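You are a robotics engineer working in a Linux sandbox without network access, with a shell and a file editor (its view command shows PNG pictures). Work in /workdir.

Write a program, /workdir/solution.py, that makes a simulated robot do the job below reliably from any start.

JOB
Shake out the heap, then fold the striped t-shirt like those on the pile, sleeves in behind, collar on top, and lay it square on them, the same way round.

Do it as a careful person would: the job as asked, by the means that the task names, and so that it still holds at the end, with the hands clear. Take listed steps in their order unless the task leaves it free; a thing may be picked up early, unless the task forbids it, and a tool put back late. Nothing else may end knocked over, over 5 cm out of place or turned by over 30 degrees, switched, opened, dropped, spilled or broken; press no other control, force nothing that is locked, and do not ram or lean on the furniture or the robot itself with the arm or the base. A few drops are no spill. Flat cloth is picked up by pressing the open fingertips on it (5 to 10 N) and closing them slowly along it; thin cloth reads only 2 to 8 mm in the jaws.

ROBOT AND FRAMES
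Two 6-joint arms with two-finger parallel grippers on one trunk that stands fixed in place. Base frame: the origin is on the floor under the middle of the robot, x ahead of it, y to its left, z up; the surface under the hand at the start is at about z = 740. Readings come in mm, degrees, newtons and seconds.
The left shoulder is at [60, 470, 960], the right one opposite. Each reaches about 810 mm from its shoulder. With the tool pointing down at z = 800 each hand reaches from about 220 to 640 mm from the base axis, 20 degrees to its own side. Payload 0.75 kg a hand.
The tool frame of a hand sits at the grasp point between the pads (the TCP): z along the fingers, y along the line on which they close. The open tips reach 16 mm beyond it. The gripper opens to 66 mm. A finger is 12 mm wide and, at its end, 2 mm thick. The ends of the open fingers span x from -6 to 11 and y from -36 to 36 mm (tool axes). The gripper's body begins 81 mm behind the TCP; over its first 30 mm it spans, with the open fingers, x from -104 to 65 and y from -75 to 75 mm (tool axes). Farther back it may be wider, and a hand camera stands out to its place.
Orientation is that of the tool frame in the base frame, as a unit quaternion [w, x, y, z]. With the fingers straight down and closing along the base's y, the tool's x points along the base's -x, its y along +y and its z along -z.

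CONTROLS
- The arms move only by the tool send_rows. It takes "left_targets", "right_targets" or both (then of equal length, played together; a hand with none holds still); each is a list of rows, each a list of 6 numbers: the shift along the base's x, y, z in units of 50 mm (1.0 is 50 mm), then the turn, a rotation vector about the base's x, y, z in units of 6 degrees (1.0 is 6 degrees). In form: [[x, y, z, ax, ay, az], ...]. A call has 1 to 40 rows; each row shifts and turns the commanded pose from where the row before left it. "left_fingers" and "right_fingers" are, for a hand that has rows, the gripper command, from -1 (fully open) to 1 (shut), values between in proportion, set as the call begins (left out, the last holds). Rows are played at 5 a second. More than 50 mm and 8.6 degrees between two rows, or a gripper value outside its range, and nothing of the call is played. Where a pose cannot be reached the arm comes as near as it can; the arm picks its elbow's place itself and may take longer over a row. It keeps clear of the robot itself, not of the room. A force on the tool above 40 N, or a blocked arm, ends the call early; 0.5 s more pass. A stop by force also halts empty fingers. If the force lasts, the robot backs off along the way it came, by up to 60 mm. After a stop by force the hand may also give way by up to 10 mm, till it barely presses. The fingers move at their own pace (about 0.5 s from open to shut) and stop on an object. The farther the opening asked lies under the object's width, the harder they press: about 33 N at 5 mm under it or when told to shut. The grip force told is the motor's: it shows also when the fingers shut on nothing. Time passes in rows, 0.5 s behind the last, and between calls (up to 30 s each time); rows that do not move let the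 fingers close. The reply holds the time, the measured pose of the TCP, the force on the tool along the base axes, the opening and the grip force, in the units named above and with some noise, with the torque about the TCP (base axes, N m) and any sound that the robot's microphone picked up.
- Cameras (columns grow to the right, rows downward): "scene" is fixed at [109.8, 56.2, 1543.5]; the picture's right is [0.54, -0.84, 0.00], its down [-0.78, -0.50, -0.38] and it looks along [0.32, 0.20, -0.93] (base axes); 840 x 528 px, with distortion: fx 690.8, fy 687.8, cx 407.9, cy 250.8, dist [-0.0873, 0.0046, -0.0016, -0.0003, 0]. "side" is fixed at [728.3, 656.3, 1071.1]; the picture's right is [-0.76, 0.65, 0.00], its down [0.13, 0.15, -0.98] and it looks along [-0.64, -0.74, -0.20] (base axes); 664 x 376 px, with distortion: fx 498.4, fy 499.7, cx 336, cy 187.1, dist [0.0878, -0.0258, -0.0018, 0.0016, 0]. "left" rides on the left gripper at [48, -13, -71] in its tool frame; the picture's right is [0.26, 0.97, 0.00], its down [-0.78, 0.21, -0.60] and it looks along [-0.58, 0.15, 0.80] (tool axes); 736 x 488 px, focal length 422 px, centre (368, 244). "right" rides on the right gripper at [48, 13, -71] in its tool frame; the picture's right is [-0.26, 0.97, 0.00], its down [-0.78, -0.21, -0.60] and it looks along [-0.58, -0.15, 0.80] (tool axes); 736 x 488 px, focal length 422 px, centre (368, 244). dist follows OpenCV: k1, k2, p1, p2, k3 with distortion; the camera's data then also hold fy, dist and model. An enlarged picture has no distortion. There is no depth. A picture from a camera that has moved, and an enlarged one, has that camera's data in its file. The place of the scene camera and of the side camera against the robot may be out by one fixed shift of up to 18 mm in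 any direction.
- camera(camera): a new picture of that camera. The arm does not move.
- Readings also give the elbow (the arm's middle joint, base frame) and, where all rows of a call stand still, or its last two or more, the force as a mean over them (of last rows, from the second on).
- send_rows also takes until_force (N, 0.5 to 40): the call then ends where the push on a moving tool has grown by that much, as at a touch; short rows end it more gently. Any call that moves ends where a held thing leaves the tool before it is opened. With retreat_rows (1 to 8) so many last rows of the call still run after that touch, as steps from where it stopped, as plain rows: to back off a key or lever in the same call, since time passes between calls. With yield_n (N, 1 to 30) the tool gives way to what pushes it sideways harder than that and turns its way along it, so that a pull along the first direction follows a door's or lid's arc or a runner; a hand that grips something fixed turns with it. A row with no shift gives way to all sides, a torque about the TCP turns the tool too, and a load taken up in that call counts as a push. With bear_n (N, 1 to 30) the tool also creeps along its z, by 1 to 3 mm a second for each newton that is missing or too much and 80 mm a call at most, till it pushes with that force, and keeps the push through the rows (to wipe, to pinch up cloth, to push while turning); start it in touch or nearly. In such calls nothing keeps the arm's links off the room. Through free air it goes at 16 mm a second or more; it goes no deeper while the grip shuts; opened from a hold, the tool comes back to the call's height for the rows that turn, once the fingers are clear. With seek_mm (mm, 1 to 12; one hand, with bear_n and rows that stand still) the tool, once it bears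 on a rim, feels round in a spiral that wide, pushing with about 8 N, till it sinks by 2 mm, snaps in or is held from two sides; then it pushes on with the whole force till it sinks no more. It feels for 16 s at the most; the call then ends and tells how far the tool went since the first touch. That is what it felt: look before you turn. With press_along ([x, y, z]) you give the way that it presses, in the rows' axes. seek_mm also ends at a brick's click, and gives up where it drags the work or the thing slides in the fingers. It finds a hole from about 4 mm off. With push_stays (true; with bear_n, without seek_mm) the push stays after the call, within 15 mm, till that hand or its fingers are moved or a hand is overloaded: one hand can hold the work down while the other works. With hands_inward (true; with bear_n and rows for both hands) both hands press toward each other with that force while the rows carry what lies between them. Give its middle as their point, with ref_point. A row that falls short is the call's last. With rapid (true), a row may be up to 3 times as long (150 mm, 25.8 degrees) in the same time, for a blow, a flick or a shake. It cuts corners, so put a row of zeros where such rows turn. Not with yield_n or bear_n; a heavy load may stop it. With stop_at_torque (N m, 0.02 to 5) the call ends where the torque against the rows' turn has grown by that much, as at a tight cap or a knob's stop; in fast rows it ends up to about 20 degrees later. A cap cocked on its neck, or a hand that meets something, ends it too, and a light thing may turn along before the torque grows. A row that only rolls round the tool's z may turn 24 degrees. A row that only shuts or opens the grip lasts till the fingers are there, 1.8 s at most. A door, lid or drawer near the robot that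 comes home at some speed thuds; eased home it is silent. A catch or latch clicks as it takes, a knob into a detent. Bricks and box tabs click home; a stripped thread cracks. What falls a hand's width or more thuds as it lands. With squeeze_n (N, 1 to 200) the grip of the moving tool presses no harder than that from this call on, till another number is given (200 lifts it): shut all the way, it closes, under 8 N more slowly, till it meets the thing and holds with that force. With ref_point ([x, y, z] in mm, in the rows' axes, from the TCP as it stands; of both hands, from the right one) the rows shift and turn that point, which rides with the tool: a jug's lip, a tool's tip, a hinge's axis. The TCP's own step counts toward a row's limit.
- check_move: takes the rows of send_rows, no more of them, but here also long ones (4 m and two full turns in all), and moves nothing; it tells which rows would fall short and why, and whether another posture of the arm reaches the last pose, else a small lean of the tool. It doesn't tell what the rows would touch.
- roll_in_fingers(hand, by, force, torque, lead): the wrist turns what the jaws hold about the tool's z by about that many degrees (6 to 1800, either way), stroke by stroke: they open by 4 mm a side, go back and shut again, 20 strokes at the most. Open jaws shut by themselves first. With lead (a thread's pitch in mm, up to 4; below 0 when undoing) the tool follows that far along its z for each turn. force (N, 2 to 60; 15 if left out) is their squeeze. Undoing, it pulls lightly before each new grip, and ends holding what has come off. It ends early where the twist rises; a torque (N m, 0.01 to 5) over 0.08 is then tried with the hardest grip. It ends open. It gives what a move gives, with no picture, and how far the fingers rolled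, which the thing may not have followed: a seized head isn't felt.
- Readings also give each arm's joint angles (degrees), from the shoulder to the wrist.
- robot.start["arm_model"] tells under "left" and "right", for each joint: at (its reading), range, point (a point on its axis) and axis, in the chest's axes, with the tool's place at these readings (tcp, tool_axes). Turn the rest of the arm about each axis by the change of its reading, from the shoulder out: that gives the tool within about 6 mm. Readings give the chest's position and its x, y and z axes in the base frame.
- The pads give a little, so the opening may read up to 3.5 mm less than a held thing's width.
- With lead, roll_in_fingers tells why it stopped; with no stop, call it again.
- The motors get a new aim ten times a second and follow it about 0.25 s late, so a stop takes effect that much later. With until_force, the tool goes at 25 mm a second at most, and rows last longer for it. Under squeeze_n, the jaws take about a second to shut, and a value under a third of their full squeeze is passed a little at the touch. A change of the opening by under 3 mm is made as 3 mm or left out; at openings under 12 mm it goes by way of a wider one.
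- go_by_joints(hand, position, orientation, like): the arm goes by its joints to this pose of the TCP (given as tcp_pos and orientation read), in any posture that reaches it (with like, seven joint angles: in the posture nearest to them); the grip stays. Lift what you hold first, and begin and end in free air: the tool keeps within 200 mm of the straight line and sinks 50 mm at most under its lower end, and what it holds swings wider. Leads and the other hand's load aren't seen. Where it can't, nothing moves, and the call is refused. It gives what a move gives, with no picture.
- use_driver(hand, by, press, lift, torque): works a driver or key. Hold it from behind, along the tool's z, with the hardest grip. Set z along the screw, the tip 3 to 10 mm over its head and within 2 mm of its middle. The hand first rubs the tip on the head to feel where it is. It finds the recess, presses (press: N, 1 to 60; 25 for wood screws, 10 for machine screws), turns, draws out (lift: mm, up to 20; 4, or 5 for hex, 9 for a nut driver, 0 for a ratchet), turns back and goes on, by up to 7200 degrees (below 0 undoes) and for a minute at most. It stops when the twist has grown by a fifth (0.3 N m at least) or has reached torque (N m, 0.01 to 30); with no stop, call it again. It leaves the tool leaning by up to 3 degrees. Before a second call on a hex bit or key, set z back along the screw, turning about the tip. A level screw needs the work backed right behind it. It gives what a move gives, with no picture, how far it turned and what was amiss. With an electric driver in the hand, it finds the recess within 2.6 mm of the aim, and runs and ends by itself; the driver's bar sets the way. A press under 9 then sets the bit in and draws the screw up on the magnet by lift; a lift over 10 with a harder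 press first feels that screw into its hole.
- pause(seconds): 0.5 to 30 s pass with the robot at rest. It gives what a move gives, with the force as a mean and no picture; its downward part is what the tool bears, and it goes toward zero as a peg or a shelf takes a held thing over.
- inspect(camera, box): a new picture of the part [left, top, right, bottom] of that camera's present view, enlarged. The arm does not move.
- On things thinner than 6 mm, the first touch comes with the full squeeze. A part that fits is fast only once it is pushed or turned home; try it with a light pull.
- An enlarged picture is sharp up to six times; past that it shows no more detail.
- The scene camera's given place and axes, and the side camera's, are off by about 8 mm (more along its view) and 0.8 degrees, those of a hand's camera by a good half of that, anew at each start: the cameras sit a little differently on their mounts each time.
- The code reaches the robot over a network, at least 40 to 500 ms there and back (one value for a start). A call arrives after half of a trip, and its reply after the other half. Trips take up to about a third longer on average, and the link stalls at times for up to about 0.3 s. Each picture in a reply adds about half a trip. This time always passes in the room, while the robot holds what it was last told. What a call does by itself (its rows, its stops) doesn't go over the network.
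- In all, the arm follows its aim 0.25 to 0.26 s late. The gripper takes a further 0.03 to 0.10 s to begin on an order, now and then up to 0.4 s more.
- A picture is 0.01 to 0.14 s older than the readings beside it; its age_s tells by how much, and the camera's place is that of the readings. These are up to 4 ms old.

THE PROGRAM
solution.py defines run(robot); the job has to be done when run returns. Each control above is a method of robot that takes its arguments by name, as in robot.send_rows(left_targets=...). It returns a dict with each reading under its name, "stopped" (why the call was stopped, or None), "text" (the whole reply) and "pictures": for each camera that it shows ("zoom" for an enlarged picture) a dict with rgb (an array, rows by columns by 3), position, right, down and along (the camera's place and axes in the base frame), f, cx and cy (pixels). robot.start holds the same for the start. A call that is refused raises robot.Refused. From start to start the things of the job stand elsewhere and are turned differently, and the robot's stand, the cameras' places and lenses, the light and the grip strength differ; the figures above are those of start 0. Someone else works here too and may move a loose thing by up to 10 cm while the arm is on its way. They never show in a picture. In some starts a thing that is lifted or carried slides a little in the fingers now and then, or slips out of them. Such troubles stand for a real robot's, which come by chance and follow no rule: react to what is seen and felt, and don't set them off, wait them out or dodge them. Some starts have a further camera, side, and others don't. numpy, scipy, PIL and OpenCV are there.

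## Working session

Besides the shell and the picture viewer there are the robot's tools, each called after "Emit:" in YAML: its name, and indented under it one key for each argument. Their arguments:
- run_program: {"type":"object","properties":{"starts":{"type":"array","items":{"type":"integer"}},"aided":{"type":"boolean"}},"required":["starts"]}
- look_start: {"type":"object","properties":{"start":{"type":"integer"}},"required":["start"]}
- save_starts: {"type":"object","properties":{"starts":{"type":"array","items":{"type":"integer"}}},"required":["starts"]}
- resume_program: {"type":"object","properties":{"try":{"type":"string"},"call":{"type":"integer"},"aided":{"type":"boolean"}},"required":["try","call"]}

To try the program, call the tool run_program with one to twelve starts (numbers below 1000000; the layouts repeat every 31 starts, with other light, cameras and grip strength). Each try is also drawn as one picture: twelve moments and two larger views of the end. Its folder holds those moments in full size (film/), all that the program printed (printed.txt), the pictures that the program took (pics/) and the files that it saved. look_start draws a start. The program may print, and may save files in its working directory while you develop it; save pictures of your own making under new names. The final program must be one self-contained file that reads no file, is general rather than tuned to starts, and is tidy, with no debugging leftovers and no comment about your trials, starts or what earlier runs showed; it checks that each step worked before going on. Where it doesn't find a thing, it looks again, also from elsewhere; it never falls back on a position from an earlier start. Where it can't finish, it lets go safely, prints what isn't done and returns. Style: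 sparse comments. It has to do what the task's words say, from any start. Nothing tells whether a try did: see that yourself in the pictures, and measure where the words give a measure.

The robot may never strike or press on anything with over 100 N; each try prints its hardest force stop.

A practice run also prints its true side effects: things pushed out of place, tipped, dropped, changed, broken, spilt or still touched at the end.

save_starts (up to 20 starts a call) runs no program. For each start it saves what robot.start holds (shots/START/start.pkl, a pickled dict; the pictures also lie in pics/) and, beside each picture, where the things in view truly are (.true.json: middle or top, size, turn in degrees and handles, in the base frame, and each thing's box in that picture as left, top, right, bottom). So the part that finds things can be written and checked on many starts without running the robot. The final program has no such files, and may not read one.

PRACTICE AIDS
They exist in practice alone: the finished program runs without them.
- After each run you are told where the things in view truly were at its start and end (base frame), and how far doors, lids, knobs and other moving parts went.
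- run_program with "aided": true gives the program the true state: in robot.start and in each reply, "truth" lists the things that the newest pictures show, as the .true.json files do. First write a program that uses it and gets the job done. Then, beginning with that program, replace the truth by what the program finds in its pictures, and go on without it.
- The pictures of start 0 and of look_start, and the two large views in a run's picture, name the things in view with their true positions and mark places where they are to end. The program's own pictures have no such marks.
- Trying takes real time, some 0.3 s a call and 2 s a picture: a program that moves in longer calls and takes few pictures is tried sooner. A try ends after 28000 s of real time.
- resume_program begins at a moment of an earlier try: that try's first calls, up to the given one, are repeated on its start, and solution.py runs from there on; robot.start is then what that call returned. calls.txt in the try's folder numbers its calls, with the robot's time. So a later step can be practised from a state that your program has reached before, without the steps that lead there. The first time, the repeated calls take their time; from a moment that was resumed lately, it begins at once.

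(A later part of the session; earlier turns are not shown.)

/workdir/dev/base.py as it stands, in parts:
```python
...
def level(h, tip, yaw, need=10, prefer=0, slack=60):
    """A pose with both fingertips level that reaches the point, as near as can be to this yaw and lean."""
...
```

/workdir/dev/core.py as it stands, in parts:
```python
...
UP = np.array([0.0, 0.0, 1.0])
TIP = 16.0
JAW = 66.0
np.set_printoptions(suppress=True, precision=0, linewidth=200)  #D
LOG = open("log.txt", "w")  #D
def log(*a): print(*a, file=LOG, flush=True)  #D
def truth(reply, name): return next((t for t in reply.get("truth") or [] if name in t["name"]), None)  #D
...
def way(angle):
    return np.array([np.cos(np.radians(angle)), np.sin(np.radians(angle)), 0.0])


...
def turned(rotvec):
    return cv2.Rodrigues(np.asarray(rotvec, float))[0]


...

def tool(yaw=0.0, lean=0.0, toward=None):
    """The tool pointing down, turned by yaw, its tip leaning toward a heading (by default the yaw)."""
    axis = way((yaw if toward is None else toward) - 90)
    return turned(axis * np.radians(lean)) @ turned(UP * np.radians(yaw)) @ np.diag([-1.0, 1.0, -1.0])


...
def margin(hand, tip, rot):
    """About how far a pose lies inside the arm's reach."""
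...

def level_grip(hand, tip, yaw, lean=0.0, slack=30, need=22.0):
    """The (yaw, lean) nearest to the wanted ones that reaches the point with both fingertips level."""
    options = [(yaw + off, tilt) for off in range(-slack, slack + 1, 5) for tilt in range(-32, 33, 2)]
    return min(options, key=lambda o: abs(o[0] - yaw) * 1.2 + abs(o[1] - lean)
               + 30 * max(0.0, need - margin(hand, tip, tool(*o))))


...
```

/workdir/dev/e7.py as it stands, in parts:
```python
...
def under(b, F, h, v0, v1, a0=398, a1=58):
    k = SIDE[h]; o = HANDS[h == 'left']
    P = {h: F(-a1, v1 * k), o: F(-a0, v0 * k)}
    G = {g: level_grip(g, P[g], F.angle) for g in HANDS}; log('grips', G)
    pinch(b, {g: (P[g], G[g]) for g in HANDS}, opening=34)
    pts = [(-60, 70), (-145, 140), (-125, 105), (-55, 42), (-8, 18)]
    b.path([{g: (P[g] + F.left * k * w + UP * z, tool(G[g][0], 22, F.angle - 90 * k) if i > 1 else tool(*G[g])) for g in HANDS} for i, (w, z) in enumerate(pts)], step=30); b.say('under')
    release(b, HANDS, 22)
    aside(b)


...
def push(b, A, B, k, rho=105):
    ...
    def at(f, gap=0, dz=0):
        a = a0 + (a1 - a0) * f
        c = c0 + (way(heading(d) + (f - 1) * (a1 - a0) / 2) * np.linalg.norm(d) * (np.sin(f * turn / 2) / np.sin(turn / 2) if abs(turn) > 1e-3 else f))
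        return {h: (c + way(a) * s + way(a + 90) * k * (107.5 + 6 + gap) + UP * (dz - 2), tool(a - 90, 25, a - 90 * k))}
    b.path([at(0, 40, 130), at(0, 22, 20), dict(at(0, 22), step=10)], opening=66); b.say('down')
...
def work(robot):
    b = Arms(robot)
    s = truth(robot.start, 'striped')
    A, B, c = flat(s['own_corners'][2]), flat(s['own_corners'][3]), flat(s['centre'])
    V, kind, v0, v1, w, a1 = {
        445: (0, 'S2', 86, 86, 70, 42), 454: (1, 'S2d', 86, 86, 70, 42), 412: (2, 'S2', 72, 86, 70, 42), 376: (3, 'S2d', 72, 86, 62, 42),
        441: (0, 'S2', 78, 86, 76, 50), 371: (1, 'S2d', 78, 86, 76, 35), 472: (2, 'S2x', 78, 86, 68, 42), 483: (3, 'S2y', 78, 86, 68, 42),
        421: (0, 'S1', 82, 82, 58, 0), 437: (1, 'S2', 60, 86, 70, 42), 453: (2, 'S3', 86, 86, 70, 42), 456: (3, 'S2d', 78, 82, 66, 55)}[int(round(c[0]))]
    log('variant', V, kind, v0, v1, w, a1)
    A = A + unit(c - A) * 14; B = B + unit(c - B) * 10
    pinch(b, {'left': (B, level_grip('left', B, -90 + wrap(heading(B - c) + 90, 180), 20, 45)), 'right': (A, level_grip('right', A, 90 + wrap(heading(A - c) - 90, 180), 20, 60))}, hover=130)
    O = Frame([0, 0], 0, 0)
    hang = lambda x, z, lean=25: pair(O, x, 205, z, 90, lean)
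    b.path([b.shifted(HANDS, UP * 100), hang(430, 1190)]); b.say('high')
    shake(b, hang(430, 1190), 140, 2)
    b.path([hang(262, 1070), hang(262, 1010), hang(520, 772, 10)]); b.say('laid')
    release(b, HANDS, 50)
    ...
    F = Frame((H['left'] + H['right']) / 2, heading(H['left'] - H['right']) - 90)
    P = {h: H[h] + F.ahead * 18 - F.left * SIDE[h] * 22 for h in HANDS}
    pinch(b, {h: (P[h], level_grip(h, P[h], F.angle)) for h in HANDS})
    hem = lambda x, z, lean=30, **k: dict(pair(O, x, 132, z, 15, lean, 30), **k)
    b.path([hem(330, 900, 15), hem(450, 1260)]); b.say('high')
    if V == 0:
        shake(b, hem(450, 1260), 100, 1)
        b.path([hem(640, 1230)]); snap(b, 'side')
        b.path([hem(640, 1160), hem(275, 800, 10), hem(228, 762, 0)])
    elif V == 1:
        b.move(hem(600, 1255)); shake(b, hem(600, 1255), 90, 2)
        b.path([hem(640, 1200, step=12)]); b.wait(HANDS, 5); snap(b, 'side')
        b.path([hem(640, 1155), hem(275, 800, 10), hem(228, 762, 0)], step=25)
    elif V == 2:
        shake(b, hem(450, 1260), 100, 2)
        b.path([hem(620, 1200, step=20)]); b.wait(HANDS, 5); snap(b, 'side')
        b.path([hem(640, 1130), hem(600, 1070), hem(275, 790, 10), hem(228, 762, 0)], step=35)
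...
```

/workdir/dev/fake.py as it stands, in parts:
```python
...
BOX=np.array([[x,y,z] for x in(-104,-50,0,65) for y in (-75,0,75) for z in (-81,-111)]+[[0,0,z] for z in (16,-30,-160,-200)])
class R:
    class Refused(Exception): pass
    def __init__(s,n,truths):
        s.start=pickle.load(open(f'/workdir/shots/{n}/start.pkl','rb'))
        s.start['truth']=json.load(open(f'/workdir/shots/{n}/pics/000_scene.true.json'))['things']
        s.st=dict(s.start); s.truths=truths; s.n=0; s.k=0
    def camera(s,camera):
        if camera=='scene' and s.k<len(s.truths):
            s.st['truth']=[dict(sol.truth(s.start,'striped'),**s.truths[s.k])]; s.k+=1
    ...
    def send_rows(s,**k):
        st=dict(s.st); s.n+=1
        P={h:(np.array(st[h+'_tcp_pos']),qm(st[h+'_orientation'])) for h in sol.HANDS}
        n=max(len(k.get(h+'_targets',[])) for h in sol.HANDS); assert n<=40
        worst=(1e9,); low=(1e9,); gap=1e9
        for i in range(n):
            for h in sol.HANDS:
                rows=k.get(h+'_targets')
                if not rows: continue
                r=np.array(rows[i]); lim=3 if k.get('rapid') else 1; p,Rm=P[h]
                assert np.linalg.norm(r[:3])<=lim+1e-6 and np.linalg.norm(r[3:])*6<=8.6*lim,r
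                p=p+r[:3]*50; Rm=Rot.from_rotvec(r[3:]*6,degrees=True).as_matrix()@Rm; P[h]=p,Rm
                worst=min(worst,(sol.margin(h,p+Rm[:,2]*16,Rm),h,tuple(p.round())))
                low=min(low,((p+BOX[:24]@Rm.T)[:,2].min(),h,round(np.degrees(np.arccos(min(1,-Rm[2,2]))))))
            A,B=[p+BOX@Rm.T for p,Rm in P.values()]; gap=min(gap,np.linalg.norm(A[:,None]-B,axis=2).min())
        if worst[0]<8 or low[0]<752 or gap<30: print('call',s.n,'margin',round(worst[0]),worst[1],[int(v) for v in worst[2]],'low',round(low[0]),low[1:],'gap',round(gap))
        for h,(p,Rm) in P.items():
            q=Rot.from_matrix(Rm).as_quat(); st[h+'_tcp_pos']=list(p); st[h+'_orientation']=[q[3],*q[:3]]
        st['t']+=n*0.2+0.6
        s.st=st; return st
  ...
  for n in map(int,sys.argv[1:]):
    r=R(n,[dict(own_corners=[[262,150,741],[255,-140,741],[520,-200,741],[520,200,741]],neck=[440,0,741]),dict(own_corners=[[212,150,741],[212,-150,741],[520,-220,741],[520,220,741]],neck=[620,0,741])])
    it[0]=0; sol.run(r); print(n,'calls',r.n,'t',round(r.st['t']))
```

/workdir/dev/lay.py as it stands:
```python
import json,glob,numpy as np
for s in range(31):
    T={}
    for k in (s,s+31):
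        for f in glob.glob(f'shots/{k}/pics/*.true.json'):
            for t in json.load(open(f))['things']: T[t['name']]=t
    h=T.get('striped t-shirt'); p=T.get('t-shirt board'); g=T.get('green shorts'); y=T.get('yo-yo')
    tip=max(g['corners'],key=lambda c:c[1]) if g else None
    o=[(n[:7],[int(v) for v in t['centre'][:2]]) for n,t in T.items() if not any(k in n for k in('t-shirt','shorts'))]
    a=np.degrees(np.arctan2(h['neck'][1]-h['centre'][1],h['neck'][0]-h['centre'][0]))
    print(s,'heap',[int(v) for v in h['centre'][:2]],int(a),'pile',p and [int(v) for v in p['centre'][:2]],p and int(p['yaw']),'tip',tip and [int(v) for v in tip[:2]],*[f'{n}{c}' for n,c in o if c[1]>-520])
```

View /workdir/start0/pics/000_scene.png

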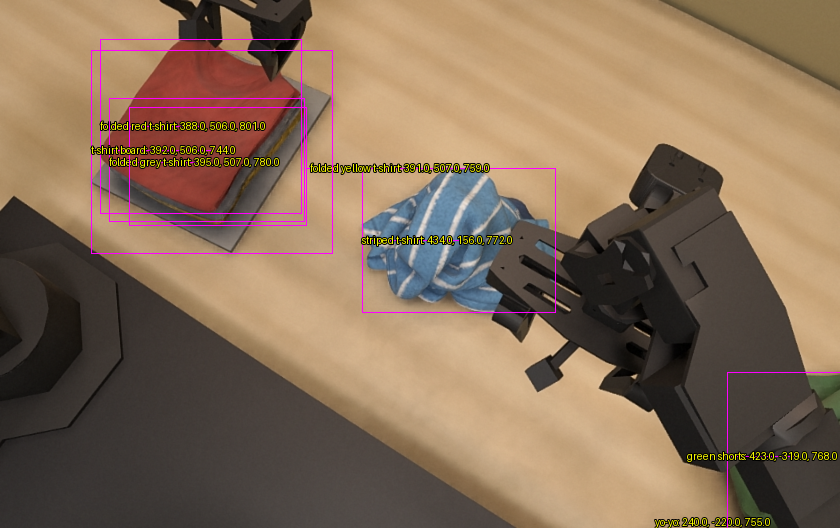

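```bash
cd /workdir; python3 dev/lay.py; cat shots/0/pics/000_scene.true.json | head -c 2500; cat dev/plate.py | head -40
```

```text
0 heap [434, 156] -32 pile [392, 506] -84 tip [406, -185] yo-yo[240, -220] whistle[213, -341]
1 heap [457, -31] -7 pile [331, 319] -112 tip [406, -385] yo-yo[240, -420]
2 heap [472, 54] -35 pile [315, 447] -84 tip None yo-yo[240, -320]
3 heap [446, -142] -14 pile [423, 316] -109 tip [456, -435] yo-yo[290, -470]
4 heap [432, 158] -5 pile [388, 488] -106 tip [406, -235] yo-yo[240, -270] whistle[213, -391]
5 heap [445, -12] -26 pile [375, 437] -95 tip [406, -285] yo-yo[240, -320]
6 heap [483, -6] -20 pile [391, 466] -73 tip [406, -285] whistle[213, -441] yo-yo[240, -320]
7 heap [498, -81] -13 pile [376, 262] -90 tip [456, -435] yo-yo[290, -470]
8 heap [454, 79] -8 pile [323, 439] -88 tip [406, -285] yo-yo[240, -320] whistle[213, -441]
9 heap [412, 65] -23 pile [346, 408] -99 tip [406, -285] yo-yo[240, -320] whistle[213, -441]
10 heap [376, 78] -17 pile [383, 439] -78 tip [406, -285] yo-yo[240, -320]
11 heap [429, 143] -38 pile [328, 597] -95 tip [406, -135] yo-yo[240, -170] whistle[213, -291]
12 heap [440, -25] 8 pile [364, 334] -114 tip [406, -385] yo-yo[240, -420]
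13 heap [441, 90] -25 pile [361, 419] -79 tip [406, -285] yo-yo[240, -320] whistle[213, -441]
14 heap [441, 166] 6 pile [331, 557] -97 tip [406, -185] yo-yo[240, -220] whistle[213, -341]
15 heap [468, 139] -29 pile [391, 564] -107 tip [406, -135] yo-yo[240, -170]
16 heap [444, 115] -9 pile [390, 540] -90 tip [406, -185] yo-yo[240, -220]
17 heap [416, -12] -23 pile None None tip [406, -285] yo-yo[240, -320] whistle[213, -441]
18 heap [482, 136] -7 pile [389, 498] -106 tip [406, -235] yo-yo[240, -270]
19 heap [460, 116] 8 pile [338, 477] -102 tip [406, -235] yo-yo[240, -270] whistle[213, -391]
20 heap [371, 9] -22 pile [399, 424] -99 tip [406, -285] yo-yo[240, -320] whistle[213, -441]
21 heap [421, -4] -8 pile [382, 465] -120 tip [406, -285] yo-yo[240, -320] whistle[213, -441]
22 heap [437, 51] -35 pile [337, 427] -64 tip [406, -285] yo-yo[240, -320] whistle[213, -441]
23 heap [480, 105] -9 pile [369, 515] -118 tip [406, -185] yo-yo[240, -220] whistle[213, -341]
24 heap [503, -156] -14 pile [355, 277] -90 tip [456, -435] yo-yo[290, -470]
25 heap [442, -118] -7 pile [388, 353] -90 tip [406, -385] yo-yo[240, -420]
26 heap [454, 227] -3 pile [364, 568] -74 tip [406, -135] yo-yo[240, -170] whistle[213, -291]
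27 heap [453, 12] -25 pile [398, 440] -66 tip [406, -285] yo-yo[240, -320] whistle[213, -441]
28 heap [456, -15] -17 pile [336, 419] -61 tip [406, -285] yo-yo[240, -320] whistle[213, -441]
29 heap [475, -154] -27 pile [405, 305] -84 tip [456, -435] yo-yo[290, -470]
30 heap [431, 184] -37 pile [324, 522] -101 tip [406, -185] yo-yo[240, -220]
{"time_s": 0.0, "things": [{"name": "striped t-shirt", "centre": [434.0, 156.0, 772.0], "corners": [[352.0, 234.0, 744.0], [445.0, 29.0, 748.0], [516.0, 85.0, 742.0], [394.0, 272.0, 743.0]], "top_z": 851.0, "own_corners": [[356.0, 174.0, 741.0], [428.0, 161.0, 741.0], [453.0, 47.0, 741.0], [403.0, 246.0, 741.0]], "lies_open": 0.21, "neck": [507.0, 110.0, 745.0], "box": [362, 168, 555, 312]}, {"name": "folded red t-shirt", "centre": [388.0, 506.0, 801.0], "size": [189.0, 229.0, 21.0], "yaw": -84.0, "tilt": 0, "foot_top_z": [790.0, 811.0], "box": [100, 39, 301, 213]}, {"name": "folded grey t-shirt", "centre": [395.0, 507.0, 780.0], "size": [189.0, 229.0, 21.0], "yaw": -83.0, "tilt": 0, "foot_top_z": [767.0, 792.0], "box": [109, 98, 304, 221]}, {"name": "folded yellow t-shirt", "centre": [391.0, 507.0, 759.0], "size": [189.0, 229.0, 21.0], "yaw": -85.0, "tilt": 0, "foot_top_z": [749.0, 770.0], "box": [129, 107, 306, 225]}, {"name": "t-shirt board", "centre": [392.0, 506.0, 744.0], "size": [215.0, 255.0, 9.0], "yaw": -84.0, "tilt": 0, "foot_top_z": [740.0, 749.0], "box": [91, 50, 332, 253]}, {"name": "yo-yo", "centre": [240.0, -220.0, 755.0], "size": [50.0, 50.0, 30.0], "yaw": 90.0, "tilt": 0, "foot_top_z": [740.0, 770.0], "box": [655, 534, 677, 537]}, {"name": "green shorts", "centre": [423.0, -319.0, 768.0], "corners": [[306.0, -344.0, 748.0], [406.0, -435.0, 755.0], [543.0, -330.0, 756.0], [406.0, -185.0, 749.0]], "top_z": 839.0, "own_corners":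 [[377.0, -302.0, 741.0], [404.0, -411.0, 741.0], [454.0, -372.0, 743.0], [471.0, -335.0, 741.0]], "lies_open": 0.25, "neck": [543.0, -330.0, 756.0], "box": [727, 372, 861, 535]}]}import pickle,numpy as np,cv2
def rays(p,uv):
    K=np.array([[p['f'],0,p['cx']],[0,p.get('fy',p['f']),p['cy']],[0,0,1]])
    n=cv2.undistortPoints(np.array(uv,float).reshape(-1,1,2),K,np.array(p.get('dist',np.zeros(5)),float)).reshape(-1,2)
    return n[:,:1]*p['right']+n[:,1:]*p['down']+p['along']
def proj(p,X):
    d=X-p['position']; x=d@p['right']/(d@p['along']); y=d@p['down']/(d@p['along'])
    k=p.get('dist',np.zeros(5)); r2=x*x+y*y; f=1+k[0]*r2+k[1]*r2*r2
    return np.stack([(x*f+2*k[2]*x*y+k[3]*(r2+2*x*x))*p['f']+p['cx'],(y*f+k[2]*(r2+2*y*y)+2*k[3]*x*y)*p.get('fy',p['f'])+p['cy']],-1)
for s in range(31):
    p=pickle.load(open(f'shots/{s}/start.pkl','rb'))['pictures']['scene']
    xs=np.arange(40,900,2.); out=[]
    prof=[]
    for y in np.arange(-150,151,30.):
        uv=proj(p,np.stack([xs,xs*0+y,xs*0+740],1)); ok=(uv[:,0]>0)&(uv[:,0]<839)&(uv[:,1]>0)&(uv[:,1]<527)
        c=p['rgb'][np.clip(uv[:,1],0,527).astype(int),np.clip(uv[:,0],0,839).astype(int)].astype(float)
        wood=ok&(c[:,0]>c[:,2]*1.3)&(c[:,0]>70)
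        if wood.any() and ok[0]: out.append(xs[wood].min())
    x0=np.median(out) if out else np.nan
    cx,_,cz=p['position']
    uv=proj(p,np.stack([xs,xs*0,xs*0+740],1)); ok=(uv[:,0]>0)&(uv[:,0]<839)&(uv[:,1]>0)&(uv[:,1]<527)
    print(s,'cam',int(cx),'first wood x',x0,'as z=833:',round(cx+(x0-cx)*(cz-833)/(cz-740)) if out else '', 'sees to x',xs[ok].max())
```

```bash
cd /workdir; python3 - <<'E'
import re
s=open('dev/core.py').read()
s=s.replace('''def tool(yaw=0.0, lean=0.0, toward=None):
    """The tool pointing down, turned by yaw, its tip leaning toward a heading (by default the yaw)."""
    axis = way((yaw if toward is None else toward) - 90)
    return turned(axis * np.radians(lean)) @ turned(UP * np.radians(yaw)) @ np.diag([-1.0, 1.0, -1.0])
''','''def leaned(rot, lean, toward):
    return turned(way(toward - 90) * np.radians(lean)) @ rot


def tool(yaw=0.0, lean=0.0, toward=None):
    """The tool pointing down, turned by yaw, its tip leaning toward a heading (by default the yaw)."""
    return leaned(turned(UP * np.radians(yaw)) @ np.diag([-1.0, 1.0, -1.0]), lean, yaw if toward is None else toward)
''')
s=s.replace('''def level_grip(hand, tip, yaw, lean=0.0, slack=30, need=22.0):
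    """The (yaw, lean) nearest to the wanted ones that reaches the point with both fingertips level."""
    options = [(yaw + off, tilt) for off in range(-slack, slack + 1, 5) for tilt in range(-32, 33, 2)]
    return min(options, key=lambda o: abs(o[0] - yaw) * 1.2 + abs(o[1] - lean)
               + 30 * max(0.0, need - margin(hand, tip, tool(*o))))
''','''def base_gap(tip, rot):
    """How far the gripper's body stays from the robot's own base plate."""
    body = tip + GRIPPER_BODY @ rot.T
    return np.maximum(body[:, 0] - 184, body[:, 2] - 847).min()


def level_grip(hand, tip, yaw, lean=0.0, slack=30):
    """The (yaw, lean) nearest to the wanted ones that reaches the point with both fingertips level."""
    pressed, need = tip - UP * 7, np.interp(tip[0], [280, 450], [12, 22])

    def cost(option):
        rot = tool(*option)
        lack = max(0.0, need - margin(hand, tip, rot)) + max(0.0, -base_gap(pressed, rot))
        return abs(option[0] - yaw) * 1.2 + abs(option[1] - lean) + 30 * lack

    return min(((yaw + off, tilt) for off in range(-slack, slack + 1, 5) for tilt in range(-32, 33, 2)), key=cost)
''')
s=s.replace('''JAW = 66.0
''','''JAW = 66.0
GRIPPER_BODY = np.array([[x, y * k, z] for x, y in ((65, 15), (20, 75), (-20, 75), (-104, 10))
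                         for k in (-1, 1) for z in (-97, -127)], float)
''')
open('dev/core.py','w').write(s)

s=open('dev/e7.py').read()
s=s.replace("tool(G[g][0], 22, F.angle - 90 * k) if i > 1","leaned(tool(G[g][0], min(G[g][1], 0)), 22, F.angle - 90 * k) if i > 1")
s=s.replace("tool(a - 90, 25, a - 90 * k)","tool(a - 90, 10, a - 90 * k)")
a=s.index("    V, kind, v0"); b=s.index("    log('variant'")
s=s[:a]+"""    V, kind, v0, v1, w, a1 = {
        445: (0, 'S2', 86, 86, 70, 42), 454: (0, 'S2d', 86, 86, 70, 42), 412: (0, 'S2', 72, 86, 70, 42), 376: (0, 'S2d', 72, 86, 62, 42),
        441: (0, 'S1', 78, 86, 70, 50), 371: (0, 'S2d', 78, 86, 76, 35), 472: (0, 'S2x', 78, 86, 68, 42), 483: (0, 'S2y', 78, 86, 68, 42),
        421: (0, 'S1', 82, 82, 58, 0), 437: (0, 'S2', 60, 86, 70, 42), 453: (0, 'S1', 72, 86, 76, 42), 456: (0, 'S2d', 78, 82, 66, 55)}[int(round(c[0]))]
"""+s[b:]
s=s.replace("hem(228, 762, 0)","hem(240, 762, 0)").replace("hem(275, 800, 10)","hem(285, 800, 10)")
open('dev/e7.py','w').write(s)
s=open('dev/fake.py').read()
s=s.replace("worst=(1e9,); low=(1e9,); gap=1e9","worst=(1e9,); low=(1e9,); gap=1e9; pl=1e9")
s=s.replace("                low=min(","                pl=min(pl,sol.base_gap(p+Rm[:,2]*16,Rm))\n                low=min(")
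s=s.replace("if worst[0]<8 or low[0]<752 or gap<30: print(","if worst[0]<8 or low[0]<752 or gap<30 or pl<0: print(").replace("'gap',round(gap))","'gap',round(gap),'plate',round(pl))")
s=s.replace("[[212,150,741],[212,-150,741]","[[222,150,741],[222,-150,741]").replace("neck=[620,0,741]","neck=[630,0,741]")
open('dev/fake.py','w').write(s)
E
cat dev/core.py dev/e7.py > solution.py; python3 dev/fake.py 5 8 9 10 13 20 2 6 21 22 27 28 | awk '$4<8 || $NF<0 || $(NF-2)<20 || /calls|EXC/'
```

```text
call 35 margin 16 right [599, -75, 747] low 781 ('right', 32) gap 2 plate 173
call 36 margin 16 right [599, -75, 747] low 781 ('right', 32) gap 2 plate 308
call 37 margin 13 left [430, 80, 1208] low 815 ('right', 31) gap 1 plate 239
call 40 margin 12 right [400, 144, 1211] low 1043 ('right', 30) gap 9 plate 206
call 41 margin 12 right [301, 145, 987] low 858 ('right', 38) gap 9 plate 114
5 calls 49 t 120
call 35 margin 16 right [599, -75, 747] low 781 ('right', 32) gap 2 plate 173
call 36 margin 16 right [599, -75, 747] low 781 ('right', 32) gap 2 plate 308
call 37 margin 13 left [430, 80, 1208] low 815 ('right', 31) gap 1 plate 239
call 40 margin 12 right [400, 144, 1211] low 1043 ('right', 30) gap 9 plate 206
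call 41 margin 13 right [360, 148, 890] low 856 ('right', 38) gap 9 plate 94
8 calls 49 t 119
call 35 margin 16 left [599, 75, 747] low 781 ('right', 32) gap 2 plate 173
call 36 margin 16 left [599, 75, 747] low 781 ('right', 32) gap 2 plate 308
call 37 margin 13 left [430, 80, 1208] low 815 ('right', 31) gap 1 plate 239
call 40 margin 12 right [400, 144, 1211] low 1043 ('left', 30) gap 9 plate 206
call 41 margin 12 right [301, 145, 987] low 858 ('right', 38) gap 9 plate 114
9 calls 49 t 120
call 1 margin 25 right [418, -14, 748] low 802 ('right', 20) gap 17 plate 49
call 35 margin 14 right [599, -67, 747] low 781 ('right', 32) gap 10 plate 171
call 36 margin 14 right [599, -67, 747] low 781 ('right', 32) gap 18 plate 308
call 37 margin 12 left [430, 72, 1207] low 815 ('right', 31) gap 3 plate 239
call 40 margin 12 right [341, 150, 1133] low 1043 ('right', 30) gap 4 plate 206
call 41 margin 12 right [360, 155, 890] low 852 ('right', 39) gap 4 plate 95
call 42 margin 13 right [406, 157, 843] low 852 ('right', 39) gap 19 plate 124
10 calls 49 t 120
13 calls 46 t 113
call 1 margin 49 right [405, -87, 748] low 802 ('right', 20) gap 12 plate 51
call 35 margin 15 right [605, -81, 747] low 781 ('right', 32) gap 5 plate 175
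call 36 margin 15 right [605, -81, 747] low 781 ('right', 32) gap 5 plate 316
call 37 margin 13 left [430, 86, 1208] low 815 ('right', 31) gap 2 plate 239
20 calls 49 t 120
call 1 margin 22 right [484, -48, 748] low 802 ('left', 20) gap 15 plate 152
call 35 margin 12 right [600, -75, 746] low 777 ('right', 33) gap 0 plate 178
call 36 margin 12 right [600, -75, 746] low 777 ('right', 33) gap 0 plate 311
call 37 margin 12 left [417, 79, 1242] low 812 ('right', 32) gap 3 plate 225
call 40 margin 12 right [301, 144, 1094] low 1045 ('right', 30) gap 17 plate 206
call 41 margin 12 right [378, 150, 918] low 859 ('right', 39) gap 17 plate 107
2 calls 49 t 120
call 1 margin 22 right [518, -101, 748] low 802 ('right', 20) gap 17 plate 153
call 35 margin 16 right [598, -73, 747] low 781 ('right', 32) gap 11 plate 172
call 36 margin 16 right [598, -73, 747] low 781 ('right', 32) gap 11 plate 309
call 37 margin 12 left [417, 79, 1242] low 804 ('right', 30) gap 6 plate 236
6 calls 49 t 120
21 calls 46 t 114
call 1 margin 35 right [448, -51, 748] low 802 ('right', 20) gap 7 plate 137
call 20 margin 12 right [248, 55, 774] low 800 ('left', 32) gap 95 plate -1
call 21 margin 12 right [248, 55, 774] low 801 ('left', 27) gap 151 plate -1
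call 26 margin 12 left [248, -55, 774] low 800 ('right', 32) gap 95 plate -1
call 27 margin 12 left [248, -55, 774] low 801 ('right', 27) gap 151 plate -1
call 35 margin 16 right [599, -75, 747] low 781 ('right', 32) gap 2 plate 173
call 36 margin 16 right [599, -75, 747] low 781 ('right', 32) gap 2 plate 308
call 37 margin 13 right [430, -80, 1208] low 815 ('right', 31) gap 1 plate 239
call 40 margin 12 right [400, 144, 1211] low 1043 ('right', 30) gap 9 plate 206
call 41 margin 12 right [301, 145, 987] low 858 ('right', 38) gap 9 plate 114
22 calls 49 t 119
call 1 margin 29 right [482, -86, 748] low 802 ('left', 20) gap 7 plate 135
27 calls 46 t 113
call 1 margin 25 right [498, -107, 748] low 802 ('left', 20) gap 10 plate 130
call 35 margin 20 left [586, 71, 747] low 781 ('left', 32) gap 10 plate 167
call 36 margin 20 left [586, 71, 747] low 781 ('left', 32) gap 10 plate 295
call 37 margin 14 right [430, -76, 1207] low 815 ('left', 31) gap 1 plate 239
call 40 margin 12 right [242, 146, 1023] low 1030 ('left', 30) gap 1 plate 193
call 41 margin 13 right [385, 152, 863] low 859 ('right', 36) gap 1 plate 86
call 42 margin 13 right [394, 153, 844] low 859 ('right', 36) gap 17 plate 111
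28 calls 49 t 120
```

```bash
cd /workdir; python3 - <<'E'
s=open('dev/fake.py').read()
a=s.index("BOX="); b=s.index("class R:")
s=s[:a]+'''O=np.array([(65,15),(20,75),(-20,75),(-104,10),(-104,-10),(-20,-75),(20,-75),(65,-15)],float)
O=np.concatenate([O+(np.roll(O,-1,0)-O)*f for f in (0,1/3,2/3)])
BOX=np.array([[x,y,z] for z in (-81,-111) for x,y in O]+[[0,0,z] for z in (16,-30,-160,-200)])
'''+s[b:]
s=s.replace("BOX[:24]","BOX[:48]")
open('dev/fake.py','w').write(s)
E
python3 dev/fake.py 5 8 9 10 13 20 2 6 21 22 27 28 | awk '$4<8 || $NF<0 || $(NF-2)<30 || /calls|EXC/'
```

```text
5 calls 49 t 120
8 calls 49 t 119
9 calls 49 t 120
10 calls 49 t 120
13 calls 46 t 113
20 calls 49 t 120
2 calls 49 t 120
6 calls 49 t 120
21 calls 46 t 114
call 20 margin 12 right [248, 55, 774] low 800 ('left', 32) gap 113 plate -1
call 21 margin 12 right [248, 55, 774] low 810 ('left', 27) gap 166 plate -1
call 26 margin 12 left [248, -55, 774] low 800 ('right', 32) gap 113 plate -1
call 27 margin 12 left [248, -55, 774] low 810 ('right', 27) gap 166 plate -1
22 calls 49 t 119
27 calls 46 t 113
28 calls 49 t 120
```

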